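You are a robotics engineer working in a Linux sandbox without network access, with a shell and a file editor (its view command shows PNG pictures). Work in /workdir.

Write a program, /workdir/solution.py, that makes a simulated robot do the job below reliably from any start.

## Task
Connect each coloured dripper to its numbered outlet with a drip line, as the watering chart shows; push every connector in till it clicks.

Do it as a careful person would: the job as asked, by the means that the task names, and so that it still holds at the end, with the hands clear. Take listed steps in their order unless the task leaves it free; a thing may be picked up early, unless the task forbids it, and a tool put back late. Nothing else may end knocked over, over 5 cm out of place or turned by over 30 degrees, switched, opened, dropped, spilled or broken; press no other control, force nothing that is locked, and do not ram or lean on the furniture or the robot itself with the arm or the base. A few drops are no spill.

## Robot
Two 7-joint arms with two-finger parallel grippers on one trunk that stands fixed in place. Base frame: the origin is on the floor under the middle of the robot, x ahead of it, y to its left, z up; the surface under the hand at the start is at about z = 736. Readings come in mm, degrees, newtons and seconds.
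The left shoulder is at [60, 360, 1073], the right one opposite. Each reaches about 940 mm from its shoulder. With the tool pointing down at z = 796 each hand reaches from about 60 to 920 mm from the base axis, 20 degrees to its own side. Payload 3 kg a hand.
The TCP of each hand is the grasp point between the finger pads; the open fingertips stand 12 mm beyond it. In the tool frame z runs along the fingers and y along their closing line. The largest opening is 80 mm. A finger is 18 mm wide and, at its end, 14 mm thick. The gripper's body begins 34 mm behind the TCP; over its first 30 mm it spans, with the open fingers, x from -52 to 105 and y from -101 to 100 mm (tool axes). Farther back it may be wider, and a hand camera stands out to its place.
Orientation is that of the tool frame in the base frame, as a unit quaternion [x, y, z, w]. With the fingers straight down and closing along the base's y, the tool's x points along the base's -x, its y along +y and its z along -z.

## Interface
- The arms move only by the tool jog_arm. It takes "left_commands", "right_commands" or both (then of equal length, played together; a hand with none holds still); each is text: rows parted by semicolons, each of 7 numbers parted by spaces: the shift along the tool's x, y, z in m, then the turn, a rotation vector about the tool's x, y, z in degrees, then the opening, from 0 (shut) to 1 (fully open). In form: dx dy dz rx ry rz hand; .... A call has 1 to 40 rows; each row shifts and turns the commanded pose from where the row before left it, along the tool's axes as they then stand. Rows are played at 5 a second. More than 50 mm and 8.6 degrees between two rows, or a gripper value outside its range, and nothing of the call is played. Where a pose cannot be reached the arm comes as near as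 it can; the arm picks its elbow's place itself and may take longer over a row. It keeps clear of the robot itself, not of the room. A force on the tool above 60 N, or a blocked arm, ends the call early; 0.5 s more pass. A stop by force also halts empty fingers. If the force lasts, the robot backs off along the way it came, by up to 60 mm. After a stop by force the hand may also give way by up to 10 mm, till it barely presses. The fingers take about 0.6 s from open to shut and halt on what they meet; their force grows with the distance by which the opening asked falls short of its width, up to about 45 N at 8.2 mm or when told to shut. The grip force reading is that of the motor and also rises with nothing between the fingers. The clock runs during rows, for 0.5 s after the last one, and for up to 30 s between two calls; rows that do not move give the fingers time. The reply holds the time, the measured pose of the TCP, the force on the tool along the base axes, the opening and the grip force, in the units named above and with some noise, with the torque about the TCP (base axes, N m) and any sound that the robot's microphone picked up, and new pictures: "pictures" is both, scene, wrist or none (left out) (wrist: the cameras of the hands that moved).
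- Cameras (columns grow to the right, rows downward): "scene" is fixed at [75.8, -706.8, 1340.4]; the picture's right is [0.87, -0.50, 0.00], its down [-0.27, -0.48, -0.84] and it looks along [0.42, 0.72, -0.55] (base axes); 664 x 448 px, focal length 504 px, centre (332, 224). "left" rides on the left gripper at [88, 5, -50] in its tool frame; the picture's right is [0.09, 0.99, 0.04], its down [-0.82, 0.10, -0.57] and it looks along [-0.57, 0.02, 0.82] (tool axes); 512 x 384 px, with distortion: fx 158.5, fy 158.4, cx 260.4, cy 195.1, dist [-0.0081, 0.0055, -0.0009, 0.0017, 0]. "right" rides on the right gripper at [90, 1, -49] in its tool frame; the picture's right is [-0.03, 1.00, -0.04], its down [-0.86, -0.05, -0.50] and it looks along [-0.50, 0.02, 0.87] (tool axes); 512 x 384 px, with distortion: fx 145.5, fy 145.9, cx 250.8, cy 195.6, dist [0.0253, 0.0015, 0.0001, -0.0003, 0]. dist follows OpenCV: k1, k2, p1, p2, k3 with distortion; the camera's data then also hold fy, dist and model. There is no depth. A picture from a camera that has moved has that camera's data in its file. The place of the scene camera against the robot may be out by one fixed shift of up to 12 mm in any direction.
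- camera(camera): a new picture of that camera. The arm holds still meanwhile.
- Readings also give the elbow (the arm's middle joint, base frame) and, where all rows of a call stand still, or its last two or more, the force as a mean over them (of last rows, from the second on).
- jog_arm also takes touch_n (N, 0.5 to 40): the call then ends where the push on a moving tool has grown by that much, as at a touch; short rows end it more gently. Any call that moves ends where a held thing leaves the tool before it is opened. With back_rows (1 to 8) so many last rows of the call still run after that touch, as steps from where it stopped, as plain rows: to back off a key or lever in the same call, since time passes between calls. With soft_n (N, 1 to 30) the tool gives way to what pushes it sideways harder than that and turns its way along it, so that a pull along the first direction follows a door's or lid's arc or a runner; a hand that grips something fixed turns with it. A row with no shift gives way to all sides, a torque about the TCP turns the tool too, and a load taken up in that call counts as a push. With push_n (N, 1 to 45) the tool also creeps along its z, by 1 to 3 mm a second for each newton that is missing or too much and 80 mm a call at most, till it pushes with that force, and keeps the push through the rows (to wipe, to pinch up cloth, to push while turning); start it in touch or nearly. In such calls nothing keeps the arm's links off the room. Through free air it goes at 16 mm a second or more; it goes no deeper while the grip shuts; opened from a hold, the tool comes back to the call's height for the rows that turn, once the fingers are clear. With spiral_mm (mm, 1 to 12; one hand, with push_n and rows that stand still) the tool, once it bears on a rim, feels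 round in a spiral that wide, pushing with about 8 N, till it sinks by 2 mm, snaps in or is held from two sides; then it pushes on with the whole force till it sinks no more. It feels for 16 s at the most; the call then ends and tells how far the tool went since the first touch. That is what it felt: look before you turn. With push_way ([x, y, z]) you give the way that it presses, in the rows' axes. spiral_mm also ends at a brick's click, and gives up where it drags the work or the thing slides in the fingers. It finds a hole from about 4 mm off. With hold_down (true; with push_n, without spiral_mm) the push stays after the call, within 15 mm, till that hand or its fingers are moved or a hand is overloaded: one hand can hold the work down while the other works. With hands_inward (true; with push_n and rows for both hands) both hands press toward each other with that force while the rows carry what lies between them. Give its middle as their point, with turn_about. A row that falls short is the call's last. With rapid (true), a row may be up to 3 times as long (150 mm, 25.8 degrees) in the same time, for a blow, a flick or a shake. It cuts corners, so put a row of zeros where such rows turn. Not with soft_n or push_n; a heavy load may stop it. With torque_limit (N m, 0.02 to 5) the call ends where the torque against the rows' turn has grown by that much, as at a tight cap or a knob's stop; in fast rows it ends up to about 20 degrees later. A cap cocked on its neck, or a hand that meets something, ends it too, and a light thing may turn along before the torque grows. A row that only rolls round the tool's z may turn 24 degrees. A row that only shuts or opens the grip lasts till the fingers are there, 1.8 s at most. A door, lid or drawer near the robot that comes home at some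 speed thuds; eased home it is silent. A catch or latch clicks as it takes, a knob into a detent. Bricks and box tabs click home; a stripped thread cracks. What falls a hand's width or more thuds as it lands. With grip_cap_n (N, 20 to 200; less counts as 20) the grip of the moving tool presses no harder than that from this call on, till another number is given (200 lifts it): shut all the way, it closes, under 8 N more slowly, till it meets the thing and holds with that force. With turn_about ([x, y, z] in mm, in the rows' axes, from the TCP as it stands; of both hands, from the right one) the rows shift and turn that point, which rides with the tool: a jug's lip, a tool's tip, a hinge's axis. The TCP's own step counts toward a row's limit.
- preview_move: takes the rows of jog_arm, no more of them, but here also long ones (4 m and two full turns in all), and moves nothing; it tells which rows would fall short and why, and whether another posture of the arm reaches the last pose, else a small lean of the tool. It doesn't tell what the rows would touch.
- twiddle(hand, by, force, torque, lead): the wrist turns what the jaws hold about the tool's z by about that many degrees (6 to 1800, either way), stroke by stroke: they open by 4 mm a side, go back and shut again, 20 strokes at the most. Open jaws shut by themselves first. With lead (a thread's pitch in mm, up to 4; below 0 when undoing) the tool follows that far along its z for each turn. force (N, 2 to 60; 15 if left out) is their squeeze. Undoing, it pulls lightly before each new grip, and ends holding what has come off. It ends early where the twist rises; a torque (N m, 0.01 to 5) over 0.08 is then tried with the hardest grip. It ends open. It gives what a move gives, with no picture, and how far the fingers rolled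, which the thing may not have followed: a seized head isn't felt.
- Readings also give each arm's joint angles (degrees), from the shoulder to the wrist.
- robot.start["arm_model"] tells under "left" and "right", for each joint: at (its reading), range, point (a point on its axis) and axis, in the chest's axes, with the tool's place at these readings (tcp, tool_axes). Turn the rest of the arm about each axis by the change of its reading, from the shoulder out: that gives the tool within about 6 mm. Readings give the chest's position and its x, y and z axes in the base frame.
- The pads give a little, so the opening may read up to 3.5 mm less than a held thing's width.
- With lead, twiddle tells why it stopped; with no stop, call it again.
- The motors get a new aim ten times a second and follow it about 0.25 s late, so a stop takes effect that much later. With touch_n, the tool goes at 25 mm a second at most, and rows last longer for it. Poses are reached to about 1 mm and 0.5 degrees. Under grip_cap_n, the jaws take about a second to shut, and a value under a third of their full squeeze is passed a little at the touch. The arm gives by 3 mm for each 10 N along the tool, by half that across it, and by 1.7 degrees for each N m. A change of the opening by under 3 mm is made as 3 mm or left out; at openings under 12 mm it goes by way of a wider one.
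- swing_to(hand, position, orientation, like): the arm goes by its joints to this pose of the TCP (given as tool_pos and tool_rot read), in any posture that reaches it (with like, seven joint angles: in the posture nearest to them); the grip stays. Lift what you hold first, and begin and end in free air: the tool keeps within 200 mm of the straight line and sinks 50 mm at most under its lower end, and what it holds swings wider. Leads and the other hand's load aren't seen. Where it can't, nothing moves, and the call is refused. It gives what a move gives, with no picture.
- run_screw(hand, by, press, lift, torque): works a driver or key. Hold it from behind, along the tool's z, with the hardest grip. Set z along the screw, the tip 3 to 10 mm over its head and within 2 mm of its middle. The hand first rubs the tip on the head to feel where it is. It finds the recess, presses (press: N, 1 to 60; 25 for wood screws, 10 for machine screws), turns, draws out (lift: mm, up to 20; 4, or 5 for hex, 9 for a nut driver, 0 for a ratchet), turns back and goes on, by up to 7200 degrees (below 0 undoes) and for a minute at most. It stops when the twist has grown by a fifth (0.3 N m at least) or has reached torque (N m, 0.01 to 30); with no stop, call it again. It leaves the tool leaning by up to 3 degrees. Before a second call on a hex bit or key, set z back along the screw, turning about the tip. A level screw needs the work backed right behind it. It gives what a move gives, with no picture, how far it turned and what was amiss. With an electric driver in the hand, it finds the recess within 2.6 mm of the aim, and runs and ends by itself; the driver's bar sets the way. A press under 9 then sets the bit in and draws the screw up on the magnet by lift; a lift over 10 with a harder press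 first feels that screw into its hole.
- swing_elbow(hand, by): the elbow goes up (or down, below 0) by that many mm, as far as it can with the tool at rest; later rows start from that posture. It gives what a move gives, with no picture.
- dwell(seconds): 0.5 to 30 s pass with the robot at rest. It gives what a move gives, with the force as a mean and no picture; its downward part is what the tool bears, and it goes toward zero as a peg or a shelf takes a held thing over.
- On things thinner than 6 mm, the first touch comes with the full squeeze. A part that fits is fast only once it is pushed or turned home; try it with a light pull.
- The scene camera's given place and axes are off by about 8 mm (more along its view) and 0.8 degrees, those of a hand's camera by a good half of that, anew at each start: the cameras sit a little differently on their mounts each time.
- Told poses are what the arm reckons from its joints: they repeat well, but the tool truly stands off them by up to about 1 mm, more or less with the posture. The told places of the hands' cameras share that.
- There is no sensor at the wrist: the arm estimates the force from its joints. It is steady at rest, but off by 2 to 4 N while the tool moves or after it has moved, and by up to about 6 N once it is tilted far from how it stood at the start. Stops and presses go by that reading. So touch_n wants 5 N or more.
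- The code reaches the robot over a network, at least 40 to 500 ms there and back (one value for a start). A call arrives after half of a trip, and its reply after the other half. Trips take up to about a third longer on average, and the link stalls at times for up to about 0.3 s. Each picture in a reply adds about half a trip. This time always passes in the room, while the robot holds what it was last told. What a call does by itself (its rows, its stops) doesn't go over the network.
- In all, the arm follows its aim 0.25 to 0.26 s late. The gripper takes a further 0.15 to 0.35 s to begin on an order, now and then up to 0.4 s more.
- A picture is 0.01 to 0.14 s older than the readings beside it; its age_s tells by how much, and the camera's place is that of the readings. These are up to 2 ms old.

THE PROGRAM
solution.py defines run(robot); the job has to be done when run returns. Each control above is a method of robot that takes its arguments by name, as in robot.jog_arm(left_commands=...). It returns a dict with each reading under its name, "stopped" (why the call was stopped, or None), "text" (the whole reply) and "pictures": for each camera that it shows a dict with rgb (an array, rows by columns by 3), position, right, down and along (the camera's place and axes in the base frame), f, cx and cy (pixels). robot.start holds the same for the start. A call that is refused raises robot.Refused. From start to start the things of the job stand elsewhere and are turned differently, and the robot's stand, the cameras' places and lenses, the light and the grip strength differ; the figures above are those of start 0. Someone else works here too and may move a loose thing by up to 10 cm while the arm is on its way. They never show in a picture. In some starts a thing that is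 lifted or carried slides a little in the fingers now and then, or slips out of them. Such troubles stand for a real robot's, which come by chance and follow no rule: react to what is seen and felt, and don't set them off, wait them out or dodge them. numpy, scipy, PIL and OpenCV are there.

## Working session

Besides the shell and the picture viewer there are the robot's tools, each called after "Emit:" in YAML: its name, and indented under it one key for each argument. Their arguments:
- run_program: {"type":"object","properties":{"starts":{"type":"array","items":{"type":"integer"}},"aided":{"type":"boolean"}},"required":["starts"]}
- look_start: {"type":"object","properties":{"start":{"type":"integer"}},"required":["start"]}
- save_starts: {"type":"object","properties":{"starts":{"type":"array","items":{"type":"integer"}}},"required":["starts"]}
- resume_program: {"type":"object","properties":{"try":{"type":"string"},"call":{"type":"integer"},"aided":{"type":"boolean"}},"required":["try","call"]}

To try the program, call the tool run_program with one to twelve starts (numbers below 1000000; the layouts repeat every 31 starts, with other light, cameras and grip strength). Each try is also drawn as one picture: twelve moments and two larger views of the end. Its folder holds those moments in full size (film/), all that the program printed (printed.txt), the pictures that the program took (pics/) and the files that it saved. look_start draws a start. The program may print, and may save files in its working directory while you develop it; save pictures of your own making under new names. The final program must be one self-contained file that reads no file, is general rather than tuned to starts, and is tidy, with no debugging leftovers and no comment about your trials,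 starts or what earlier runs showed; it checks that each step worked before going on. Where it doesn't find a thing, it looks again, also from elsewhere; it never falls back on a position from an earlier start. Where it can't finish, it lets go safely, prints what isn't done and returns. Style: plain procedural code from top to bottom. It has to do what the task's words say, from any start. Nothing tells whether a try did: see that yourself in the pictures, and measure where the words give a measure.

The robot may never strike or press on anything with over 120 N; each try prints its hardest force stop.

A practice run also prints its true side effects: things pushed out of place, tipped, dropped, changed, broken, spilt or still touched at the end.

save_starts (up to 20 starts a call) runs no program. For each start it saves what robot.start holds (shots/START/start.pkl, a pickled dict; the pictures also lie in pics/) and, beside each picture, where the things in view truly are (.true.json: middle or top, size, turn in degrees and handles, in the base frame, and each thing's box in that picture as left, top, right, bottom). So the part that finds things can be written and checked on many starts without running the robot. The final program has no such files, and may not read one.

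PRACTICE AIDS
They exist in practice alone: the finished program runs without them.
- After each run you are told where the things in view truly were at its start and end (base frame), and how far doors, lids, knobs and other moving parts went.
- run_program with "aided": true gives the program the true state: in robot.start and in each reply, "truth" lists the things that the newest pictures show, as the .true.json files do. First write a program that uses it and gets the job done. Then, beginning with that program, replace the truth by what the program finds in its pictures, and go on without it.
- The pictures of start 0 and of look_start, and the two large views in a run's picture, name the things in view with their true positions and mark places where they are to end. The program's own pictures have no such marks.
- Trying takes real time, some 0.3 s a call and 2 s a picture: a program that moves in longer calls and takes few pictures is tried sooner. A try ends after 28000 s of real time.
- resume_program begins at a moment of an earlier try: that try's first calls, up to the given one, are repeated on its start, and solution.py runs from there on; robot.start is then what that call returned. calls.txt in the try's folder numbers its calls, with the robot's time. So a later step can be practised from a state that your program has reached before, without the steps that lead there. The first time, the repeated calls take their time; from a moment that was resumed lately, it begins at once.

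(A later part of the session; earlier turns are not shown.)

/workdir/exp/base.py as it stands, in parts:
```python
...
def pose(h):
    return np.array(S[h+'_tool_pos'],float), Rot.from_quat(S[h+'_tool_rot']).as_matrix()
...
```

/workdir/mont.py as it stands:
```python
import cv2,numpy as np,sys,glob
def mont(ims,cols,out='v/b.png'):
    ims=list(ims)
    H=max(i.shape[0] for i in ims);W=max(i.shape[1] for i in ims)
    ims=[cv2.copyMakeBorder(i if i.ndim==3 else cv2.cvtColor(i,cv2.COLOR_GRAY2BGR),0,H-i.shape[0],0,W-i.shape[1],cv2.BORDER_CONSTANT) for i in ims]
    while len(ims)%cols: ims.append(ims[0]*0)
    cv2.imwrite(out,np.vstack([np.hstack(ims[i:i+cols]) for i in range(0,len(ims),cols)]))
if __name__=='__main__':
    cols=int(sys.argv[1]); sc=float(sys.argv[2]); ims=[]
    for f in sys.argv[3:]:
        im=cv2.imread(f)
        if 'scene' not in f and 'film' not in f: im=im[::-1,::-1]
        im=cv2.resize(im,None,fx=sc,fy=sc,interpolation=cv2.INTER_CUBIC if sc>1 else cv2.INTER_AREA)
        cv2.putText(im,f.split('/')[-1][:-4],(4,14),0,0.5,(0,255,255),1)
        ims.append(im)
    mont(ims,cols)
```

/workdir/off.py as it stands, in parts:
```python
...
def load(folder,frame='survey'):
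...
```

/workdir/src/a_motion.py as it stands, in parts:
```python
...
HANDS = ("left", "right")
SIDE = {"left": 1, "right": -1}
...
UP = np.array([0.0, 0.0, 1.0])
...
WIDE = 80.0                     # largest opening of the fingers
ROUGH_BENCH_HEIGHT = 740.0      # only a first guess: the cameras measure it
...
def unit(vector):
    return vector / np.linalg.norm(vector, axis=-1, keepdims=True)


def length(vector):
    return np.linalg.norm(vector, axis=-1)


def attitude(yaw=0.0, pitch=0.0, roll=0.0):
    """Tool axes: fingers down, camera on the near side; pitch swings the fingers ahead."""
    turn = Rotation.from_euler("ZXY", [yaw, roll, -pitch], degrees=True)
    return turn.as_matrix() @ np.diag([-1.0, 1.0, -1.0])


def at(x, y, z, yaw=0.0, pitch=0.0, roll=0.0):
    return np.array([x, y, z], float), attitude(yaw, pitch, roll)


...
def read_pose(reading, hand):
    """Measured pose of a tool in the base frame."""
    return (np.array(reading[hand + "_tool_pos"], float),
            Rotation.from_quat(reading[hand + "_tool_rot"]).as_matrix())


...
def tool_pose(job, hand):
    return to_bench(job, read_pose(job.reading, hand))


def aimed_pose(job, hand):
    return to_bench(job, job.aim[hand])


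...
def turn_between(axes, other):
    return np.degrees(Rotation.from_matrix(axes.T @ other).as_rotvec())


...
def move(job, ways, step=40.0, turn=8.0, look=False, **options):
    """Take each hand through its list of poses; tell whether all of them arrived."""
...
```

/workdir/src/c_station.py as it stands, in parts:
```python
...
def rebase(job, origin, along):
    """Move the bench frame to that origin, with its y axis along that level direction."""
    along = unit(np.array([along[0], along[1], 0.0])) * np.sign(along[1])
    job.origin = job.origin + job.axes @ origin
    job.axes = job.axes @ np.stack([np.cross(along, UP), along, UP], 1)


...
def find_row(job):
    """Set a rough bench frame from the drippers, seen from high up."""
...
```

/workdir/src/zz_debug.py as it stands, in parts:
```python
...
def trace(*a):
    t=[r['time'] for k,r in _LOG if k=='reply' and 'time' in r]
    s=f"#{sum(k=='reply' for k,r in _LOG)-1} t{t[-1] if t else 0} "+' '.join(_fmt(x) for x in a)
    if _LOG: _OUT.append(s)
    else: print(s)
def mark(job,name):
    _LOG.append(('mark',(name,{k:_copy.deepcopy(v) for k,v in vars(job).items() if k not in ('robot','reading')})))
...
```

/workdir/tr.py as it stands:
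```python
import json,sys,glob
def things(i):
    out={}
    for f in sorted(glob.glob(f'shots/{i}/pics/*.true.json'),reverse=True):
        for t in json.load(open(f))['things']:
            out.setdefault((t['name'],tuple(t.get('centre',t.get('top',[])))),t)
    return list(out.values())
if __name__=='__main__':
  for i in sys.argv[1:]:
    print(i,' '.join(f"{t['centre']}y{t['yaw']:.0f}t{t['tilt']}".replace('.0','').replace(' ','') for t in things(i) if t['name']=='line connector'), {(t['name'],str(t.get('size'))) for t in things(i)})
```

```bash
cd /workdir && cat > exp/e5.py <<'EOF'
def new_job(robot):
    return SimpleNamespace(
        robot=robot, reading=dict(robot.start, pictures={}), origin=ROUGH_BENCH_HEIGHT * UP, axes=np.eye(3),
        aim={h: read_pose(robot.start, h) for h in HANDS}, opening={h: WIDE for h in HANDS},
        mount={h: np.zeros(6) for h in HANDS}, gain={})
def run(robot):
    job=new_job(robot)
    find_row(job); mark(job,'row')
    rebase(job,np.array([0,-47,0]),(0,1))
    trace(job.origin,np.degrees(np.arctan2(job.axes[1,0],job.axes[0,0])))
    def go(**kw):
        ok=move(job,{h:[at(*p)] for h,p in kw.items()})
        for h,p in kw.items(): trace('GO',h[0],p,ok,np.array(job.reading[h+'_joint angles']).astype(int),np.array(job.reading[h+'_elbow']).astype(int))
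    go(left=(-150,200,150,0,0),right=(-150,-200,150,0,0))
    go(right=(-240,-90,70,-125,17))
    go(right=(-280,-650,100,-100,17))
    go(left=(-170,100,70,90,17))
    go(left=(-170,-110,70,70,17))
    go(left=(-170,-110,70,90,17))
    go(left=(-170,-110,70,110,17))
    go(left=(-230,-110,70,110,17))
    go(left=(-170,-110,120,90,17))
    go(left=(-170,385,120,90,17),right=(-170,-130,120,-90,17))
    go(left=(-70,385,110,0,17),right=(-120,40,110,-30,17))
    go(left=(-70,0,110,0,17),right=(-120,-285,110,0,17))
EOF
cat src/a_motion.py src/b_camera.py src/c_station.py exp/e5.py src/zz_debug.py > solution.py
```

```text
(no output)
```

Emit:
run_program:
  starts: [20,8,19]

```text
start 20: the program ran to its end; ended at 31 s after 13 calls; force stops 0; side effects: none; picture: runs/010_start20/film.png
truly, at the start (base frame, mm): drip line middle [285.0, 43.0, 739.0]; line connector middle [288.0, 309.0, 744.0], turned 20.0 degrees; line connector middle [281.0, -221.0, 744.0], turned -155.0 degrees; drip line middle [442.0, -210.0, 761.0]; line connector middle [587.0, -98.0, 798.0], turned 65.0 degrees; line connector middle [405.0, -456.0, 744.0], turned -5.0 degrees; drip line middle [445.0, 112.0, 739.0]; line connector middle [397.0, 378.0, 744.0], turned 8.0 degrees; line connector middle [472.0, -155.0, 744.0], turned 178.0 degrees; drip line middle [406.0, -115.0, 740.0]; line connector middle [345.0, 146.0, 744.0], turned 10.0 degrees; line connector middle [472.0, -376.0, 744.0], turned -165.0 degrees; drip line middle [460.0, 57.0, 741.0]; line connector middle [474.0, 325.0, 744.0], turned -2.0 degrees; line connector middle [387.0, -195.0, 745.0], turned 152.0 degrees; potted aster middle [603.0, -247.0, 838.0], turned -113.0 degrees
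truly, at the end (base frame, mm): drip line middle [285.0, 43.0, 739.0]; line connector middle [288.0, 309.0, 744.0], turned 20.0 degrees; line connector middle [281.0, -221.0, 744.0], turned -155.0 degrees; drip line middle [442.0, -210.0, 761.0]; line connector middle [587.0, -98.0, 798.0], turned 65.0 degrees; line connector middle [405.0, -456.0, 744.0], turned -5.0 degrees; drip line middle [445.0, 112.0, 739.0]; line connector middle [397.0, 378.0, 744.0], turned 8.0 degrees; line connector middle [472.0, -155.0, 744.0], turned 178.0 degrees; drip line middle [406.0, -115.0, 740.0]; line connector middle [345.0, 146.0, 744.0], turned 10.0 degrees; line connector middle [472.0, -376.0, 744.0], turned -165.0 degrees; drip line middle [460.0, 57.0, 741.0]; line connector middle [474.0, 325.0, 744.0], turned -2.0 degrees; line connector middle [387.0, -195.0, 745.0], turned 152.0 degrees; potted aster middle [600.0, -363.0, 823.0], turned -103.0 degrees

start 8: the program ran to its end; ended at 35 s after 13 calls; force stops 0; side effects: none; picture: runs/010_start8/film.png
truly, at the start (base frame, mm): drip line middle [450.0, 83.0, 749.0]; line connector middle [484.0, 350.0, 755.0], turned -11.0 degrees; line connector middle [374.0, -171.0, 755.0], turned 149.0 degrees; drip line middle [476.0, -63.0, 751.0]; line connector middle [535.0, 195.0, 755.0], turned -6.0 degrees; line connector middle [334.0, -284.0, 755.0], turned 132.0 degrees; drip line middle [490.0, 28.0, 749.0]; line connector middle [518.0, 287.0, 755.0], turned 33.0 degrees; line connector middle [416.0, -228.0, 755.0], turned 149.0 degrees; drip line middle [597.0, -110.0, 749.0]; line connector middle [639.0, 155.0, 755.0], turned -19.0 degrees; line connector middle [539.0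, -372.0, 755.0], turned 164.0 degrees; drip line middle [552.0, 58.0, 749.0]; line connector middle [574.0, 326.0, 755.0], turned 1.0 degrees; line connector middle [501.0, -206.0, 755.0], turned 163.0 degrees; potted aster middle [691.0, -269.0, 849.0], turned -119.0 degrees
truly, at the end (base frame, mm): drip line middle [450.0, 83.0, 749.0]; line connector middle [484.0, 350.0, 755.0], turned -11.0 degrees; line connector middle [374.0, -171.0, 755.0], turned 149.0 degrees; drip line middle [476.0, -63.0, 751.0]; line connector middle [535.0, 195.0, 755.0], turned -6.0 degrees; line connector middle [334.0, -284.0, 755.0], turned 132.0 degrees; drip line middle [490.0, 28.0, 749.0]; line connector middle [518.0, 287.0, 755.0], turned 33.0 degrees; line connector middle [416.0, -228.0, 755.0], turned 149.0 degrees; drip line middle [597.0, -110.0, 749.0]; line connector middle [639.0, 155.0, 755.0], turned -19.0 degrees; line connector middle [539.0, -372.0, 755.0], turned 164.0 degrees; drip line middle [552.0, 58.0, 749.0]; line connector middle [574.0, 326.0, 755.0], turned 1.0 degrees; line connector middle [501.0, -206.0, 755.0], turned 163.0 degrees; potted aster middle [666.0, -371.0, 834.0], turned -47.0 degrees

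start 19: the program ran to its end; ended at 38 s after 13 calls; force stops 0; side effects: none; picture: runs/010_start19/film.png
truly, at the start (base frame, mm): drip line middle [305.0, 144.0, 737.0]; line connector middle [278.0, 405.0, 742.0], turned -14.0 degrees; line connector middle [372.0, -116.0, 742.0], turned -171.0 degrees; drip line middle [388.0, 1.0, 737.0]; line connector middle [344.0, 268.0, 742.0], turned 10.0 degrees; line connector middle [426.0, -267.0, 742.0], turned -172.0 degrees; drip line middle [389.0, 219.0, 737.0]; line connector middle [304.0, 467.0, 742.0], turned 42.0 degrees; line connector middle [423.0, -47.0, 742.0], turned -170.0 degrees; drip line middle [434.0, 40.0, 737.0]; line connector middle [419.0, 309.0, 742.0], turned -172.0 degrees; line connector middle [432.0, -230.0, 742.0], turned 3.0 degrees; drip line middle [482.0, 128.0, 737.0]; line connector middle [479.0, 393.0, 742.0], turned 24.0 degrees; line connector middle [522.0, -132.0, 742.0], turned -152.0 degrees; potted aster middle [614.0, 395.0, 822.0], turned -73.0 degrees
truly, at the end (base frame, mm): drip line middle [305.0, 144.0, 737.0]; line connector middle [278.0, 405.0, 742.0], turned -14.0 degrees; line connector middle [372.0, -116.0, 742.0], turned -171.0 degrees; drip line middle [388.0, 1.0, 737.0]; line connector middle [344.0, 268.0, 742.0], turned 10.0 degrees; line connector middle [426.0, -267.0, 742.0], turned -172.0 degrees; drip line middle [389.0, 219.0, 737.0]; line connector middle [304.0, 467.0, 742.0], turned 42.0 degrees; line connector middle [423.0, -47.0, 742.0], turned -170.0 degrees; drip line middle [434.0, 40.0, 737.0]; line connector middle [419.0, 309.0, 742.0], turned -172.0 degrees; line connector middle [432.0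, -230.0, 742.0], turned 3.0 degrees; drip line middle [482.0, 128.0, 737.0]; line connector middle [479.0, 393.0, 742.0], turned 24.0 degrees; line connector middle [522.0, -132.0, 742.0], turned -152.0 degrees; potted aster middle [711.0, -171.0, 822.0], turned -15.0 degrees
```

```bash
cd /workdir && for d in runs/010_*; do cut -c1-250 $d/trace.txt; done
```

```text
#1 t3.7    .. (look_from move play) (left hand out of reach, approached as far as the arm can: row 12 (row 12: the arm is stretched; short by 4.0 m right hand out of reach, approached as far as the arm can: row 12 (row 12: the arm is stretched; short
#1 t3.7 [562.7  83.7 740. ] 10.18
#2 t8.4 GO l (-150 200 150 0 0) True [  3 -15  17 167  10  28  21] [  50  335 1398]
#2 t8.4 GO r (-150 -200 150 0 0) True [ 26   2   3 147   0  30  19] [ 143 -314 1385]
#3 t13.1 GO r (-240 -90 70 -125 17) True [131  72 -77 134  69  77 118] [ -80  -75 1150]
#4 t17.0 GO r (-280 -650 100 -100 17) True [ 65  77 -78 149  90  57   8] [ 262 -108 1124]
#5 t21.3 GO l (-170 100 70 90 17) True [-60 -44 109 147  50  45 104] [  10  111 1278]
#6 t22.9    .. (go move play) (left hand out of reach, approached as far as the arm can: row 2 (row 2: the arm would meet the other arm; shor)
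#6 t22.9 GO l (-170 -110 70 70 17) False [-71 -32 119 144  30  37 117] [  63  146 1318]
#7 t23.8    .. (go move play) (left hand out of reach, approached as far as the arm can: row 1 (row 1: the arm would meet the other arm; shor)
#7 t23.8 GO l (-170 -110 70 90 17) False [-71 -32 119 144  30  37 117] [  63  146 1320]
#8 t24.7    .. (go move play) (left hand out of reach, approached as far as the arm can: row 1 (row 1: the arm would meet the other arm; shor)
#8 t24.7 GO l (-170 -110 70 110 17) False [-71 -32 119 144  30  37 117] [  63  146 1318]
#9 t25.6    .. (go move play) (left hand out of reach, approached as far as the arm can: row 1 (row 1: the arm would meet the other arm; shor)
#9 t25.6 GO l (-230 -110 70 110 17) False [-71 -32 119 144  30  37 117] [  63  146 1318]
#10 t26.4    .. (go move play) (left hand out of reach, approached as far as the arm can: row 1 (row 1: the arm would meet the other arm; shor)
#10 t26.4 GO l (-170 -110 120 90 17) False [-71 -32 119 144  30  37 117] [  63  146 1318]
#11 t30.4 GO l (-170 385 120 90 17) True [-64 -42  83 173  55  33  61] [  43  137 1312]
#11 t30.4 GO r (-170 -130 120 -90 17) True [126  71 -82 133  63  68  81] [ -53  -67 1162]
#12 t33.7 GO l (-70 385 110 0 17) True [-85   2  75 169  16  -7 -17] [ 142  388 1388]
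#12 t33.7 GO r (-120 40 110 -30 17) True [121  69 -73 115  65  52  37] [ -34  -60 1161]
#13 t38.3 GO l (-70 0 110 0 17) True [ 97  31 -54 138  37  16  23] [ 101  149 1319]
#13 t38.3 GO r (-120 -285 110 0 17) True [107  51 -76 146  93  39 -51] [  59  -88 1254]
#13 t38.3 real 27.05 cpu 0.12 pics 5
#1 t2.9    .. (look_from move play) (right hand out of reach, approached as far as the arm can: row 9 (row 9: the arm is stretched; short by 6.0 mm)
#1 t2.9 [498.4 -72.4 740. ] 0.45
#2 t7.7 GO l (-150 200 150 0 0) True [ 17 -10  24 161   8  28  33] [  66  322 1396]
#2 t7.7 GO r (-150 -200 150 0 0) True [ 10 -21   8 173   6  28  11] [  16 -356 1396]
#3 t12.0 GO r (-240 -90 70 -125 17) True [-30 -75  99 158  78  81 118] [-166 -135 1137]
#4 t14.0    .. (go move play) (right hand out of reach, approached as far as the arm can: row 4 (row 4: joint 4 at its end (1 is at the shoul)
#4 t14.0 GO r (-280 -650 100 -100 17) False [-26 -93 106 173  89  93  96] [-185 -148 1031]
#5 t17.8    .. (go move play) (left hand out of reach, approached as far as the arm can: row 11 (row 11: the arm would meet the other arm; sh)
#5 t17.8 GO l (-170 100 70 90 17) False [116  27 -57 143  23  36 118] [  41  164 1334]
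#6 t18.7    .. (go move play) (left hand out of reach, approached as far as the arm can: row 1 (row 1: the arm would meet the other arm; shor)
#6 t18.7 GO l (-170 -110 70 70 17) False [116  27 -57 143  23  36 118] [  41  164 1334]
#7 t19.6    .. (go move play) (left hand out of reach, approached as far as the arm can: row 1 (row 1: the arm would meet the other arm; shor)
#7 t19.6 GO l (-170 -110 70 90 17) False [116  27 -57 143  23  36 118] [  41  164 1334]
#8 t20.6    .. (go move play) (left hand out of reach, approached as far as the arm can: row 1 (row 1: the arm would meet the other arm; shor)
#8 t20.6 GO l (-170 -110 70 110 17) False [116  27 -57 143  23  36 118] [  41  164 1334]
#9 t21.5    .. (go move play) (left hand out of reach, approached as far as the arm can: row 1 (row 1: the arm would meet the other arm; shor)
#9 t21.5 GO l (-230 -110 70 110 17) False [116  27 -57 143  23  36 118] [  41  164 1334]
#10 t22.4    .. (go move play) (left hand out of reach, approached as far as the arm can: row 1 (row 1: the arm would meet the other arm; shor)
#10 t22.4 GO l (-170 -110 120 90 17) False [116  27 -57 143  23  36 118] [  41  164 1334]
#11 t24.8 GO l (-170 385 120 90 17) True [ 142   37 -102  173   42   34   84] [ -33  186 1334]
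#11 t24.8 GO r (-170 -130 120 -90 17) True [-35 -81  93 159  73  76  77] [-145 -110 1113]
#12 t28.1 GO l (-70 385 110 0 17) True [ 97   2 -87 170   3  -7   7] [ 139  329 1388]
#12 t28.1 GO r (-120 40 110 -30 17) True [-39 -77  99 140  79  60  33] [-128  -99 1128]
#13 t31.4 GO l (-70 0 110 0 17) True [ 92  28 -39 130   9  18  50] [ 102  151 1321]
#13 t31.4 GO r (-120 -285 110 0 17) True [-59 -75  97 171 109  64 -56] [ -23  -52 1143]
#13 t31.4 real 23.34 cpu 0.11 pics 5
#1 t3.4    .. (look_from move play) (left hand out of reach, approached as far as the arm can: row 11 (row 11: the arm is stretched; short by 21.0 )
#1 t3.4 [650.9 -67.4 740. ] -13.59
#2 t7.8 GO l (-150 200 150 0 0) True [ 12  13   9 131  -3  35  11] [ 205  314 1362]
#2 t7.8 GO r (-150 -200 150 0 0) True [  8  -2  10 152   1  29  31] [ 125 -336 1392]
#3 t12.9    .. (go move play) (right hand out of reach, approached as far as the arm can: row 16 (row 16: joint 2, 7 at its end (1 is at the )
#3 t12.9 GO r (-240 -90 70 -125 17) False [122  98 -86 133  85 102 118] [ -34  -52 1020]
#4 t17.3 GO r (-280 -650 100 -100 17) True [ 64  81 -77 166  96  61  12] [ 269 -111 1103]
#5 t20.5 GO l (-170 100 70 90 17) True [ 63  29 -27 124  -3  35 118] [ 190  179 1311]
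#6 t21.5    .. (go move play) (left hand out of reach, approached as far as the arm can: row 2 (row 2: the arm would meet the other arm; shor)
#6 t21.5 GO l (-170 -110 70 70 17) False [ 69  32 -28 121   0  37 116] [ 178  159 1301]
#7 t22.3    .. (go move play) (left hand out of reach, approached as far as the arm can: row 1 (row 1: the arm would meet the other arm; shor)
#7 t22.3 GO l (-170 -110 70 90 17) False [ 69  32 -28 121   0  37 116] [ 178  159 1301]
#8 t23.1    .. (go move play) (left hand out of reach, approached as far as the arm can: row 1 (row 1: the arm would meet the other arm; shor)
#8 t23.1 GO l (-170 -110 70 110 17) False [ 69  32 -28 121   0  37 116] [ 178  159 1301]
#9 t23.9    .. (go move play) (left hand out of reach, approached as far as the arm can: row 1 (row 1: the arm would meet the other arm; shor)
#9 t23.9 GO l (-230 -110 70 110 17) False [ 69  32 -28 121   0  37 116] [ 178  159 1301]
#10 t24.6    .. (go move play) (left hand out of reach, approached as far as the arm can: row 1 (row 1: the arm would meet the other arm; shor)
#10 t24.6 GO l (-170 -110 120 90 17) False [ 69  32 -28 121   0  37 116] [ 178  159 1301]
#11 t29.0 GO l (-170 385 120 90 17) True [ 56  23 -50 136   1  26  84] [ 208  247 1341]
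#11 t29.0 GO r (-170 -130 120 -90 17) True [115  77 -84 133  67  77  90] [   0  -44 1132]
#12 t32.3 GO l (-70 385 110 0 17) True [ -1  26   5 124   3  12 -14] [ 274  358 1320]
#12 t32.3 GO r (-120 40 110 -30 17) True [108  77 -77 111  69  62  47] [  39  -37 1123]
#13 t35.3 GO l (-70 0 110 0 17) True [ 48  33 -10 112  -6  19  33] [ 230  189 1292]
#13 t35.3 GO r (-120 -285 110 0 17) True [108  65 -80 154  97  49 -35] [  47  -56 1194]
#13 t35.3 real 24.78 cpu 0.11 pics 5
```

```bash
cd /workdir && python3 - <<'EOF'
s=open('exp/e5.py').read()
s=s[:s.index("    go(left=(-150,200")]
s+='''    def st(h,w): trace(w,h[0],np.array(job.reading[h+'_joint angles']).astype(int),np.array(job.reading[h+'_elbow']).astype(int),tool_pose(job,h)[0]-aimed_pose(job,h)[0])
    def up(h):
        job.reading=robot.swing_elbow(hand=h,by=400); st(h,'UP')
    def home(h):
        go(**{h:(-130,SIDE[h]*280,200,0,0)})
        job.reading=robot.swing_to(hand=h,position=list(job.reading[h+'_tool_pos']),orientation=list(job.reading[h+'_tool_rot']),like=list(robot.start[h+'_joint angles'])); st(h,'HOME')
    go(left=(-130,300,150,0,0),right=(-150,-200,150,0,0))
    go(right=(-240,-90,70,-125,15))
    go(right=(-200,-200,70,-70,15)); up('right')
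    go(right=(-220,-650,100,-90,15)); up('right')
    go(left=(-170,100,70,90,15))
    go(left=(-170,-110,70,70,15))
    go(left=(-170,-110,70,90,15))
    go(left=(-170,-110,70,110,15))
    go(left=(-230,-110,70,110,15))
    trace(robot.preview_move(left_commands='0 0 0 0 0 -40 1'))
    go(left=(-170,-110,120,70,15)); up('left')
    go(left=(-170,385,120,70,15),right=(-170,-130,120,-60,15)); up('left'); up('right')
    go(left=(-70,385,110,0,15),right=(-120,40,110,-30,15))
    go(left=(-70,0,110,0,15),right=(-120,-285,110,0,15))
    home('left'); home('right')
'''
open('exp/e5.py','w').write(s)
EOF
cat src/a_motion.py src/b_camera.py src/c_station.py exp/e5.py src/zz_debug.py > solution.py
```

```text
(no output)
```

Emit:
run_program:
  starts: [20,8]
  aided: true

```text
start 20: the program ran to its end; ended at 54 s after 24 calls; force stops 0; side effects: none; picture: runs/011_start20/film.png
truly, at the start (base frame, mm): drip line middle [285.0, 43.0, 739.0]; line connector middle [288.0, 309.0, 744.0], turned 20.0 degrees; line connector middle [281.0, -221.0, 744.0], turned -155.0 degrees; drip line middle [442.0, -210.0, 761.0]; line connector middle [587.0, -98.0, 798.0], turned 65.0 degrees; line connector middle [405.0, -456.0, 744.0], turned -5.0 degrees; drip line middle [445.0, 112.0, 739.0]; line connector middle [397.0, 378.0, 744.0], turned 8.0 degrees; line connector middle [472.0, -155.0, 744.0], turned 178.0 degrees; drip line middle [406.0, -115.0, 740.0]; line connector middle [345.0, 146.0, 744.0], turned 10.0 degrees; line connector middle [472.0, -376.0, 744.0], turned -165.0 degrees; drip line middle [460.0, 57.0, 741.0]; line connector middle [474.0, 325.0, 744.0], turned -2.0 degrees; line connector middle [387.0, -195.0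, 745.0], turned 152.0 degrees; potted aster middle [603.0, -247.0, 838.0], turned -113.0 degrees
truly, at the end (base frame, mm): drip line middle [285.0, 43.0, 739.0]; line connector middle [288.0, 309.0, 744.0], turned 20.0 degrees; line connector middle [281.0, -221.0, 744.0], turned -155.0 degrees; drip line middle [442.0, -210.0, 761.0]; line connector middle [587.0, -98.0, 798.0], turned 65.0 degrees; line connector middle [405.0, -456.0, 744.0], turned -5.0 degrees; drip line middle [445.0, 112.0, 739.0]; line connector middle [397.0, 378.0, 744.0], turned 8.0 degrees; line connector middle [472.0, -155.0, 744.0], turned 178.0 degrees; drip line middle [406.0, -115.0, 740.0]; line connector middle [345.0, 146.0, 744.0], turned 10.0 degrees; line connector middle [472.0, -376.0, 744.0], turned -165.0 degrees; drip line middle [460.0, 57.0, 741.0]; line connector middle [474.0, 325.0, 744.0], turned -2.0 degrees; line connector middle [387.0, -195.0, 745.0], turned 152.0 degrees; potted aster middle [600.0, -363.0, 823.0], turned -103.0 degrees

start 8: the program ran to its end; ended at 60 s after 24 calls; force stops 0; side effects: none; picture: runs/011_start8/film.png
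truly, at the start (base frame, mm): drip line middle [450.0, 83.0, 749.0]; line connector middle [484.0, 350.0, 755.0], turned -11.0 degrees; line connector middle [374.0, -171.0, 755.0], turned 149.0 degrees; drip line middle [476.0, -63.0, 751.0]; line connector middle [535.0, 195.0, 755.0], turned -6.0 degrees; line connector middle [334.0, -284.0, 755.0], turned 132.0 degrees; drip line middle [490.0, 28.0, 749.0]; line connector middle [518.0, 287.0, 755.0], turned 33.0 degrees; line connector middle [416.0, -228.0, 755.0], turned 149.0 degrees; drip line middle [597.0, -110.0, 749.0]; line connector middle [639.0, 155.0, 755.0], turned -19.0 degrees; line connector middle [539.0, -372.0, 755.0], turned 164.0 degrees; drip line middle [552.0, 58.0, 749.0]; line connector middle [574.0, 326.0, 755.0], turned 1.0 degrees; line connector middle [501.0, -206.0, 755.0], turned 163.0 degrees; potted aster middle [691.0, -269.0, 849.0], turned -119.0 degrees
truly, at the end (base frame, mm): drip line middle [450.0, 83.0, 749.0]; line connector middle [484.0, 350.0, 755.0], turned -11.0 degrees; line connector middle [374.0, -171.0, 755.0], turned 149.0 degrees; drip line middle [476.0, -63.0, 751.0]; line connector middle [535.0, 195.0, 755.0], turned -6.0 degrees; line connector middle [334.0, -284.0, 755.0], turned 132.0 degrees; drip line middle [490.0, 28.0, 749.0]; line connector middle [518.0, 287.0, 755.0], turned 33.0 degrees; line connector middle [416.0, -228.0, 755.0], turned 149.0 degrees; drip line middle [597.0, -110.0, 749.0]; line connector middle [639.0, 155.0, 755.0], turned -19.0 degrees; line connector middle [539.0, -372.0, 755.0], turned 164.0 degrees; drip line middle [552.0, 58.0, 749.0]; line connector middle [574.0, 326.0, 755.0], turned 1.0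 degrees; line connector middle [501.0, -206.0, 755.0], turned 163.0 degrees; potted aster middle [666.0, -371.0, 834.0], turned -47.0 degrees
```

```bash
cd /workdir && for d in runs/011_*; do cut -c1-330 $d/trace.txt | tail -n +3; done
```

```text
#2 t8.1 GO l (-130 300 150 0 0) True [ 13 -15  13 167   7  27  19] [  51  343 1399]
#2 t8.1 GO r (-150 -200 150 0 0) True [ 10 -21   7 173   6  28  11] [  16 -356 1397]
#3 t12.5 GO r (-240 -90 70 -125 15) True [-28 -77  99 160  81  82 119] [-175 -141 1126]
#4 t14.8 GO r (-200 -200 70 -70 15) True [-29 -81 108 172  95  69  51] [-178 -137 1094]
#5 t16.8    .. (run run up) (right hand out of reach, approached as far as the arm can: row 1)
#5 t16.8 UP r [-44 -35 104 173  72  24  56] [ -27 -161 1318] [-1.3  0.1 -0.4]
#6 t18.2    .. (go move play) (right hand out of reach, approached as far as the arm can: row 1 (row 1: joint 4 at its end (1 is at the shoul)
#6 t18.2 GO r (-220 -650 100 -90 15) False [-39 -60 105 173  89  48  46] [-111 -117 1208]
#7 t19.3    .. (run run up) (right hand out of reach, approached as far as the arm can: row 1)
#7 t19.3 UP r [-40 -57 105 173  88  45  46] [-102 -119 1222] [-0.3  0.1  0. ]
#8 t23.3    .. (go move play) (left hand out of reach, approached as far as the arm can: row 12 (row 12: the arm would meet the other arm; sh)
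#8 t23.3 GO l (-170 100 70 90 15) False [-60 -30 119 143  32  37 114] [  25  153 1323]
#9 t24.2    .. (go move play) (left hand out of reach, approached as far as the arm can: row 1 (row 1: the arm would meet the other arm; shor)
#9 t24.2 GO l (-170 -110 70 70 15) False [-60 -30 119 143  32  37 114] [  25  153 1324]
#10 t25.2    .. (go move play) (left hand out of reach, approached as far as the arm can: row 1 (row 1: the arm would meet the other arm; shor)
#10 t25.2 GO l (-170 -110 70 90 15) False [-60 -30 119 143  32  37 114] [  25  153 1324]
#11 t26.1    .. (go move play) (left hand out of reach, approached as far as the arm can: row 1 (row 1: the arm would meet the other arm; shor)
#11 t26.1 GO l (-170 -110 70 110 15) False [-60 -30 119 143  32  37 114] [  25  153 1324]
#12 t27.0    .. (go move play) (left hand out of reach, approached as far as the arm can: row 1 (row 1: the arm would meet the other arm; shor)
#12 t27.0 GO l (-230 -110 70 110 15) False [-60 -30 119 143  32  37 114] [  25  153 1324]
#13 t27.0    .. (<module> run run) (left hand would fall short: row 1 (row 1: the arm would meet the other arm; short by 0.0 mm and 35.0 degrees; )
#13 t27.0 {'stopped': None, 'text': 'left hand would fall short: row 1 (row 1: the arm would meet the other arm; short by 0.0 mm and 35.0 degrees; another posture of the arm reaches the last pose)', 'left hand would fall short': 'row 1 (row 1: the arm would meet the other arm; short by 0.0 mm and 35.0 degrees; another posture of
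#14 t28.2    .. (go move play) (left hand out of reach, approached as far as the arm can: row 1 (row 1: the arm would meet the other arm; shor)
#14 t28.2 GO l (-170 -110 120 70 15) False [-60 -31 119 143  32  37 114] [  25  152 1322]
#15 t29.2    .. (run run up) (left hand out of reach, approached as far as the arm can: row 1)
#15 t29.2 UP l [-62 -29 120 143  29  36 116] [  33  157 1328] [-0.2  0.1  0. ]
#16 t31.7 GO l (-170 385 120 70 15) True [-38 -52  87 173  68  42  49] [ -83  143 1270]
#16 t31.7 GO r (-170 -130 120 -60 15) True [-31 -60  92 165  70  51  52] [-134 -144 1224]
#17 t32.7    .. (run run up) (left hand out of reach, approached as far as the arm can: row 1)
#17 t32.7 UP l [-38 -52  87 173  68  42  49] [ -83  143 1270] [-0.8  0.4 -0.3]
#18 t35.8    .. (run run up) (right hand out of reach, approached as far as the arm can: row 1)
#18 t35.8 UP r [ 14 -12  19 170 -27  24 117] [  61 -332 1398] [-0.1 -0.1  0.4]
#19 t38.5 GO l (-70 385 110 0 15) True [-71 -26  99 160  86  18 -52] [  90  189 1348]
#19 t38.5 GO r (-120 40 110 -30 15) True [ 18  10  26 145 -43  27 113] [ 170 -284 1371]
#20 t42.2 GO l (-70 0 110 0 15) True [-60 -52 114 124  61  37  15] [  -7   86 1238]
#20 t42.2 GO r (-120 -285 110 0 15) True [-13  -3  -5 170 -73  -4  54] [ 119 -381 1393]
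#21 t44.7 GO l (-130 280 200 0 0) True [-30 -43  63 160  49  54  -8] [ -67  200 1328]
#22 t46.4 HOME l [ -7 -27  39 163  26  42   8] [ -24  296 1381] [-0.7  0.7 -1. ]
#23 t48.9 GO r (-130 -280 200 0 0) True [ 41 -40 -48 167 -39  49  29] [ -24 -514 1348]
#24 t53.7 HOME r [-51 -51  60 166  52  59 -37] [ -24 -142 1301] [-0.3  0.8  0.5]
#24 t53.7 real 35.85 cpu 0.14 pics 5
#2 t7.8 GO l (-130 300 150 0 0) True [  3  15   7 128  -3  36   0] [ 222  340 1356]
#2 t7.8 GO r (-150 -200 150 0 0) True [  8  -2  10 152   0  29  31] [ 127 -335 1392]
#3 t13.1    .. (go move play) (right hand out of reach, approached as far as the arm can: row 16 (row 16: joint 2, 7 at its end (1 is at the )
#3 t13.1 GO r (-240 -90 70 -125 15) False [122  98 -85 134  87 101 118] [ -39  -54 1019]
#4 t16.0 GO r (-200 -200 70 -70 15) True [124  82 -77 148  83  69  63] [ -50  -52 1099]
#5 t18.6    .. (run run up) (right hand out of reach, approached as far as the arm can: row 1)
#5 t18.6 UP r [ 85  16 -54 155   0  20 114] [ 136 -228 1361] [-0.3  0.3 -0.1]
#6 t21.8 GO r (-220 -650 100 -90 15) True [ 42  15 -79 166  23   4  44] [ 189 -353 1372]
#7 t23.9    .. (run run up) (right hand out of reach, approached as far as the arm can: row 1)
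#7 t23.9 UP r [ 31   4 -87 163 -49   8  96] [ 126 -416 1388] [-1.2 -0.2 -0. ]
#8 t27.3 GO l (-170 100 70 90 15) True [ 59  28 -23 125  -4  34 118] [ 197  190 1315]
#9 t29.3 GO l (-170 -110 70 70 15) True [ 80  43 -29 102   8  44 107] [ 145  102 1253]
#10 t30.7 GO l (-170 -110 70 90 15) True [ 86  48 -37  97  20  53 118] [ 129   83 1232]
#11 t32.2 GO l (-170 -110 70 110 15) True [103  75 -70  90  60  77 118] [  60   37 1125]
#12 t33.4 GO l (-230 -110 70 110 15) True [114  72 -71 102  61  75 118] [   3   45 1141]
#13 t33.4    .. (<module> run run) (left hand would fall short: row 1 (row 1: joint 2, 7 at its end (1 is at the shoulder); short by 2.0 mm and 34)
#13 t33.4 {'stopped': None, 'text': 'left hand would fall short: row 1 (row 1: joint 2, 7 at its end (1 is at the shoulder); short by 2.0 mm and 34.0 degrees; another posture of the arm reaches the last pose)', 'left hand would fall short': 'row 1 (row 1: joint 2, 7 at its end (1 is at the shoulder); short by 2.0 mm and 34.0 deg
#14 t35.5 GO l (-170 -110 120 70 15) True [110  69 -72  99  55  67  80] [  24   47 1162]
#15 t37.4    .. (run run up) (left hand out of reach, approached as far as the arm can: row 1)
#15 t37.4 UP l [ 77  36 -25 103   1  49 110] [ 150  127 1284] [ 0.1 -0.5  1.1]
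#16 t43.4 GO l (-170 385 120 70 15) True [ 43  18 -38 139  -5  19  68] [ 212  288 1353]
#16 t43.4 GO r (-170 -130 120 -60 15) True [116  51 -77 141  53  47  70] [  16  -92 1254]
#17 t44.8    .. (run run up) (left hand out of reach, approached as far as the arm can: row 1)
#17 t44.8 UP l [ 23  15 -20 138 -21  21  79] [ 216  325 1358] [0.  0.1 0.4]
#18 t46.8    .. (run run up) (right hand out of reach, approached as far as the arm can: row 1)
#18 t46.8 UP r [ 83  12 -50 145  -8  31 114] [ 138 -247 1369] [-0.1  0.1 -0.5]
#19 t49.4 GO l (-70 385 110 0 15) True [-12  27  14 123 -11  15  -3] [ 276  386 1317]
#19 t49.4 GO r (-120 40 110 -30 15) True [ 69  31 -30 116   1  34  85] [ 180 -163 1304]
#20 t52.2 GO l (-70 0 110 0 15) True [ 32  33   5 110 -23  24  43] [ 259  223 1293]
#20 t52.2 GO r (-120 -285 110 0 15) True [ 50   5 -47 161 -26   0  43] [ 161 -332 1382]
#21 t54.6 GO l (-130 280 200 0 0) True [  2   9  10 127  -2  43   1] [ 192  339 1370]
#22 t55.9 HOME l [ 18   9  -5 127   1  43  -1] [ 189  324 1370] [0.3 0.8 0.6]
#23 t57.3 GO r (-130 -280 200 0 0) True [ 52 -17 -47 153 -19  40  35] [  82 -430 1390]
#24 t60.0 HOME r [-12 -13  21 154   8  38  14] [  69 -331 1398] [-1.   0.3  0.1]
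#24 t60.0 real 40.32 cpu 0.14 pics 5
```

```bash
cd /workdir && cat > kin.py <<'EOF'
from off import *
from tr import things
def chain(model,q):
    R=np.eye(3);t=np.zeros(3);pts=[];axs=[]
    rots=Rotation.from_rotvec(np.array(model['axis'])*np.radians(q-np.array(model['at']))[:,None]).as_matrix()
    for p,a,r in zip(np.array(model['point']),np.array(model['axis']),rots):
        pts.append(R@p+t);axs.append(R@a)
        t=t+R@(p-r@p);R=R@r
    return R@np.array(model['tcp'])+t+[0,0,1073],R@np.array(model['tool_axes']).T,np.array(pts)+[0,0,1073],np.array(axs)
def ik(model,pose,q0,margin=4):
    lo,hi=np.array(model['range']).T
    def res(q):
        p,R,pts,_=chain(model,q)
        return np.r_[p-pose[0],3*turn_between(R,pose[1]),0.004*(pts[3,2]-1400),0.001*(q-q0)]
    f=least_squares(res,np.clip(q0,lo+margin+1,hi-margin-1),bounds=(lo+margin,hi-margin),max_nfev=60,ftol=1e-4)
    return (f.x,chain(model,f.x)[2][3]) if length(f.fun[:6])<1 else None
def layout(i):
    F=pickle.load(open('frames.pkl','rb'))
    o,ex,ey=F[i]; T=things(i)
    lines=[t for t in T if t['name']=='drip line']; out=[]
    for t in T:
        if t['name']!='line connector': continue
        c=np.array(t['centre']); ks=[np.array(k) for l in lines for k in l.get('corners',[]) if 17<np.linalg.norm(np.array(k)-c)<24]
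        if not ks: continue
        a=(c-ks[0])[:2]
        out.append(dict(c=c,yaw=np.degrees(np.arctan2(a[1],a[0])),rel=np.array([(c[:2]-o)@ex,(c[:2]-o)@ey]),ryaw=np.degrees(np.arctan2(a@ey,a@ex))))
    return o,np.degrees(np.arctan2(ex[1],ex[0])),sorted(out,key=lambda d:-d['rel'][1])
M=pickle.load(open('shots/0/start.pkl','rb'))['arm_model']
def analytic(hand,pose,q7s=np.arange(-204,116,3.0)):
    """all (q7, elbow, q4,q5,q6) for the pose"""
    S=np.array([60,SIDE[hand]*360,1073.]); p,R=pose; out=[]
    top=p-207.2*R[:,2]
    for q7 in q7s:
        a=np.radians(q7); f=-R[:,0]*np.cos(a)-R[:,1]*np.sin(a)   # direction wrist centre -> top
        W=top-88*f; n=np.cross(-R[:,2],f)      # joint 6 axis
        d=length(W-S)
        l1,l2=np.hypot(316,82.5),np.hypot(384,82.5)
        c=(l1*l1+l2*l2-d*d)/(2*l1*l2)
        if abs(c)>1: continue
        q4=180-np.degrees(np.arccos(c))+14.63+12.13
        if q4>171: continue
        b=np.arccos((l2*l2+d*d-l1*l1)/(2*l2*d)); ang=b-np.radians(12.13)
        u=(S-W)/d; up=u-(u@n)*n
        if np.cos(ang)>length(up): continue
        for sg in (1,-1):
            g=sg*np.arccos(np.cos(ang)/length(up)); fa=unit(up)*np.cos(g)+np.cross(n,unit(up))*np.sin(g)  # wrist -> back along forearm
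            side=unit(fa-(fa@u)*u); E=W+l2*(u*np.cos(b)+side*np.sin(b))
            n4=np.cross(u,side)
            q5=np.degrees(np.arctan2(np.cross(n4,n)@fa,n4@n))
            q6=np.degrees(np.arctan2(-fa@f,-fa@R[:,2]))
            ua=Rotation.from_rotvec(-n4*np.radians(14.63)).apply(unit(E-S))
            q2=np.degrees(np.arccos(ua[2]))
            if abs(q5)<160 and -29<q6<175 and q2<95: out.append((q7,E,q4,q5,q6,q2))
    return out
if __name__=='__main__':
    q=np.array([86,48,-37,97,20,53,114.]); p,R,pts,_=chain(M['left'],q); print(pts[3],analytic('left',(p,R),[114]))
    for i in list(range(31))+[48,51,5000]:
        try: o,yaw,L=layout(i)
        except KeyError: continue
        if not L: continue
        txt=[]
        for d in L:
            r=[]
            for h in (HANDS if d['rel'][1]>60 else HANDS[::-1]):
                best=-1
                for roll in (0,):
                    s=analytic(h,(d['c']+[0,0,8],attitude(d['yaw'],15,roll)))
                    if s: best=max(best,max(x[1][2] for x in s))
                r.append('--' if best<0 else f'{(best-1073)/10:.0f}')
            txt.append(('L' if d['rel'][1]>60 else 'R')+'/'.join(r))
        print(i,o.astype(int),round(yaw),' '.join(txt))
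EOF
python3 kin.py
```

```text
[ 129.    85.3 1235.5] [(114, array([  61.1,   47.5, 1167.9]), np.float64(96.9847467821091), np.float64(45.552708847462185), np.float64(81.01309129061734), np.float64(66.17799833558928))]
0 [599 -39] 0 L28/13 L23/8 L22/9 L23/19 L23/18 R27/16 R25/10 R24/-- R27/5 R26/--
1 [581 -12] 3 L26/1 L27/8 L24/-1 L22/10 L25/19 R25/17 R27/18 R23/11 R26/10 R27/-1
2 [593  65] 7 L25/-- L24/-- L27/4 L24/6 L22/-- R18/17 R23/18 R24/19 R23/13 R21/8
3 [512 -30] 2 L26/-- L27/6 L25/14 L25/13 L28/20 R23/19 R26/16 R29/19 R27/10 R29/12
5 [551 -45] -1 L27/7 L24/1 L22/10 L22/18 R24/19 R27/18 R24/11 R26/7 R25/--
6 [605 -10] 5 L23/-- L25/7 L27/11 L20/18 L17/14 R22/14 R26/15 R25/13 R26/-- R20/--
7 [586  59] 5 L25/-- L27/-- L25/-- L25/13 L25/16 R20/20 R24/21 R21/13 R22/6 R23/-6
8 [643 -68] -14 L26/-2 L23/-- L22/3 L23/13 L19/9 R27/19 R25/13 R27/15 R29/14 R24/--
9 [1073 -448] 23 L23/-- L17/-- L20/-- L20/8 L13/-- L15/20 L10/22 L-0/17 L9/26 L--/20
10 [601 114] 9 L25/-- L25/-- L--/-- L25/-- L28/7 R21/23 R20/20 R25/22 R22/16 R25/17
11 [589  36] 9 L26/-- L23/12 L26/9 L25/12 L27/17 R26/22 R26/16 R24/11 R26/7 R21/--
12 [591  23] 6 L26/-- L16/-- L25/7 L25/11 L26/13 R18/16 R21/9 R26/15 R23/10 R25/11
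13 [564  29] 10 L27/-- L27/7 L23/12 L24/9 L22/14 R26/23 R24/16 R27/17 R23/10 R19/--
14 [676 -59] -9 L23/-- L24/7 L17/-- L20/4 L23/14 R25/18 R27/15 R21/-- R25/5 R27/2
15 [562  48] 2 L25/-- L26/-- L27/-- L24/-- L24/-- R22/22 R26/23 R20/15 R25/20 R24/15
16 [567  52] 10 L25/-- L25/-- L27/1 L24/11 L22/12 R25/23 R23/20 R25/17 R23/7 R25/--
19 [554  85] 11 L26/-- L25/6 L23/-- L25/9 L26/15 R23/22 R26/21 R23/16 R26/-4 R27/12
21 [642 -57] -12 L19/-- L23/-- L24/1 L19/3 L19/12 R20/9 R25/16 R27/18 R24/4 R28/15
22 [600 -46] -10 L24/-- L24/-1 L27/11 L21/3 L18/13 R24/23 R23/10 R27/14 R25/7 R27/-4
23 [562 -36] 4 L26/11 L22/8 L25/15 L25/14 L26/22 R27/16 R27/13 R23/5 R24/2 R27/--
24 [557 -62] -6 L25/-- L27/-- L24/9 L26/16 L22/16 R28/23 R26/16 R26/6 R29/13 R29/5
25 [582  18] 6 L26/-- L27/7 L22/9 L28/16 L21/13 R24/19 R27/20 R27/13 R25/10 R23/--
26 [507 -15] -1 L27/-1 L26/11 L25/12 L25/7 L26/19 R24/18 R29/22 R26/15 R28/17 R29/10
27 [ 890 -502] 20 L27/10 L24/11 L21/6 L19/17 L21/14 L15/25 L13/27 L12/-- L5/25 L1/26
29 [587 -71] -11 L21/-- L26/-- L22/-- L23/15 L19/14 R25/24 R21/15 R28/22 R26/-- R28/--
48 [592 -73] -6 L21/-- L26/9 L22/10 L25/17 L19/15 R25/13 R29/19 R24/-0 R28/4 R29/10
51 [495 -73] 1 L27/-3 L26/5 L--/14 L27/20 R23/17 R24/17 R27/17 R28/19 R26/-6 R27/--
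5000 [698 -64] -8 L23/-- L17/-- L20/-- L20/7 L13/-- R20/15 R17/-1 R22/10 R26/9 R20/--
```

```bash
cd /workdir && sed -i 's/ang=b-np.radians(12.13)/ang=b+np.radians(12.13)/' kin.py && python3 kin.py
```

```text
[ 129.    85.3 1235.5] [(114, array([ 128.9,   85.2, 1235.5]), np.float64(96.9847467821091), np.float64(20.01114418007448), np.float64(53.01400079520057), np.float64(47.998821400239585))]
0 [599 -39] 0 L28/13 L24/8 L21/9 L27/19 L23/18 R27/16 R25/10 R24/-- R27/6 R25/--
1 [581 -12] 3 L25/2 L28/9 L23/-1 L24/10 L25/19 R25/17 R27/18 R23/11 R26/10 R27/-1
2 [593  65] 7 L27/-- L24/-- L27/5 L27/6 L22/-- R18/17 R23/18 R24/19 R23/13 R21/8
3 [512 -30] 2 L27/-- L26/6 L29/14 L25/13 L28/20 R23/19 R26/16 R29/19 R27/10 R29/12
5 [551 -45] -1 L28/7 L24/1 L22/10 L24/18 R24/19 R27/18 R24/11 R26/7 R25/--
6 [605 -10] 5 L22/-- L26/7 L25/11 L25/18 L21/14 R22/14 R26/15 R25/13 R26/-- R20/--
7 [586  59] 5 L24/-- L27/-- L24/-- L26/13 L26/16 R20/20 R24/21 R21/13 R22/6 R23/-6
8 [643 -68] -14 L26/1 L23/-- L25/4 L23/13 L19/9 R27/19 R25/13 R27/15 R29/14 R24/--
9 [1073 -448] 23 L23/-- L17/-- L20/-- L21/8 L13/-- L15/20 L10/22 L-0/17 L9/26 L--/20
10 [601 114] 9 L25/-- L25/-- L30/-- L24/-- L29/7 R21/23 R20/20 R25/22 R22/16 R25/17
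11 [589  36] 9 L29/2 L29/12 L27/9 L25/12 L27/17 R26/22 R26/16 R24/11 R26/7 R21/--
12 [591  23] 6 L25/-- L22/-- L26/7 L27/11 L28/13 R18/16 R21/9 R26/15 R23/10 R25/11
13 [564  29] 10 L27/-- L26/7 L28/12 L27/9 L23/14 R26/23 R24/16 R27/17 R23/10 R19/--
14 [676 -59] -9 L22/-- L25/7 L17/-- L20/5 L23/14 R25/18 R27/15 R21/-- R25/5 R26/3
15 [562  48] 2 L25/-- L25/-- L26/-- L24/-- L24/-- R22/22 R26/23 R20/15 R25/20 R24/15
16 [567  52] 10 L28/-- L27/-- L27/3 L24/11 L23/12 R25/23 R23/20 R25/17 R23/7 R25/1
19 [554  85] 11 L28/-- L28/6 L25/-- L27/9 L28/15 R23/21 R26/21 R22/16 R24/9 R26/12
21 [642 -57] -12 L19/-- L23/-- L24/2 L20/3 L24/12 R20/9 R25/16 R27/18 R24/5 R28/15
22 [600 -46] -10 L24/-- L24/-1 L26/11 L21/4 L19/13 R24/23 R23/10 R27/15 R25/7 R27/-4
23 [562 -36] 4 L28/11 L25/8 L27/15 L24/14 L26/22 R27/16 R27/13 R23/5 R24/3 R26/--
24 [557 -62] -6 L25/-- L26/3 L24/9 L27/16 L21/16 R28/23 R26/16 R25/6 R29/13 R29/6
25 [582  18] 6 L25/-- L27/7 L24/9 L28/16 L21/13 R23/19 R27/20 R27/13 R25/10 R23/--
26 [507 -15] -1 L28/-1 L29/11 L28/12 L26/7 L28/19 R24/18 R29/22 R26/16 R28/17 R29/10
27 [ 890 -502] 20 L27/10 L25/11 L21/6 L25/17 L21/14 L15/25 L13/27 L12/28 L6/24 L1/26
29 [587 -71] -11 L21/-- L26/-- L22/-- L23/15 L19/14 R26/23 R21/15 R28/22 R26/-- R28/3
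48 [592 -73] -6 L21/-- L25/9 L24/10 L25/17 L22/15 R25/13 R28/19 R24/1 R27/5 R29/10
51 [495 -73] 1 L27/3 L25/5 L29/14 L27/20 R23/17 R24/17 R27/17 R28/19 R26/-6 R27/--
5000 [698 -64] -8 L23/-- L17/-- L20/-- L21/7 L13/-- R20/15 R17/-1 R22/10 R26/9 R20/--
```

```bash
cd /workdir && cat > t2.py <<'EOF'
from off import *
A=[]
for f in glob.glob('shots/*/start.pkl'):
    s=pickle.load(open(f,'rb'))
    for h in HANDS:
        p,R=read_pose(s,h); c=s['pictures'][h]
        e=(np.array(c['position'])-p)@R; a=np.array(c['along'])@R
        A.append(np.r_[e,np.degrees(np.arctan2(-a[0],a[2])),c['f'],s['arm_model'][h]['point'][0],s['chest position']])
A=np.array(A); print(A.min(0),A.max(0),np.percentile(A,[10,90],axis=0),sep='\n')
EOF
python3 t2.py; grep -h -i -E "heard|first touch" runs/00[5-8]*/printed.txt | cut -c1-260 | head -8
```

```text
[  82.4   -6.8  -49.5   29.2  137.4   60.  -360.     0.    -0.2   -0.2 1072.8]
[  96.1    5.9  -41.1   38.6  236.8   60.   360.     0.     0.2    0.2 1073.2]
[[  84.9   -5.2  -48.9   30.1  150.3   60.  -360.     0.    -0.1   -0.1 1072.9]
 [  94.1    4.7  -43.3   37.9  208.6   60.   360.     0.     0.1    0.1 1073.1]]
    69.3 [590.1 -36.2 783. ] [-6.8, -1.2, 1.3] [0.08, -0.4, 0.05] 14.6 44.7 ['the right tool went since the first touch: [11.0, -2.5, -0.3]', 'heard: snap', 'stopped in row 10 (right hand): it sank and bears again, or is held from two sides; the commanded pose
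    99.9 [ 590.9 -221.   781.8] [-22.4, -7.0, 2.9] [0.18, 0.0, 0.04] 14.6 45.1 ['heard: snap'] [([591.0, -221.0, 775.0], -103.0, 92)]
REP push 52.2 [ 578.1 -320.1  789.5] [-5.8, -2.4, 1.0] 14.4 44.8 ['the right tool went since the first touch: [5.0, 0.6, 3.3]', 'stopped in row 10 (right hand): it sank and bears again, or '] [([2.9, 0.1, -10.5], 89)]
REP push 84.0 [ 576.2 -225.4  795.4] [-9.4, 0.4, 0.1] 14.4 45.1 ['the right tool went since the first touch: [1.2, -4.3, 7.9]'] [([3.8, 0.4, -11.4], 89)]
REP push 111.1 [ 588.  -116.   788.4] [-4.9, -0.6, 3.4] 14.4 44.9 ['the right tool went since the first touch: [9.3, 0.1, 1.4]', 'heard: snap', 'stopped in row 10 (right hand): it sank and bears again, or '] [([2.0, -1.0, -11.4], 86)]
REP push 55.4 [ 578.3 -320.6  794.8] [-5.7, 0.4, 2.9] 14.8 28.5 ['the right tool went since the first touch: [10.6, 0.2, 13.9]', 'stops so far: 1, the hardest at 60 N', 'stopped in row 10 (right hand): it sank and bears again, or '] [([2.7, 0.6, -4.8], 84)]
REP push 95.5 [ 579.  -219.3  802.2] [-5.6, -0.4, -2.8] 14.6 29.0 ['the right tool went since the first touch: [5.9, 1.8, 16.3]', 'stops so far: 1, the hardest at 60 N'] [([1.0, 0.3, -10.2], 83)]
REP push 122.4 [ 589.  -116.1  786.8] [2.4, -0.5, -0.3] 14.6 28.8 ['the right tool went since the first touch: [9.2, -0.2, 1.5]', 'heard: snap', 'stops so far: 1, the hardest at 60 N', 'stopped in row 10 (right hand): it sank and bears again, or '] [([1.0, -0.
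```

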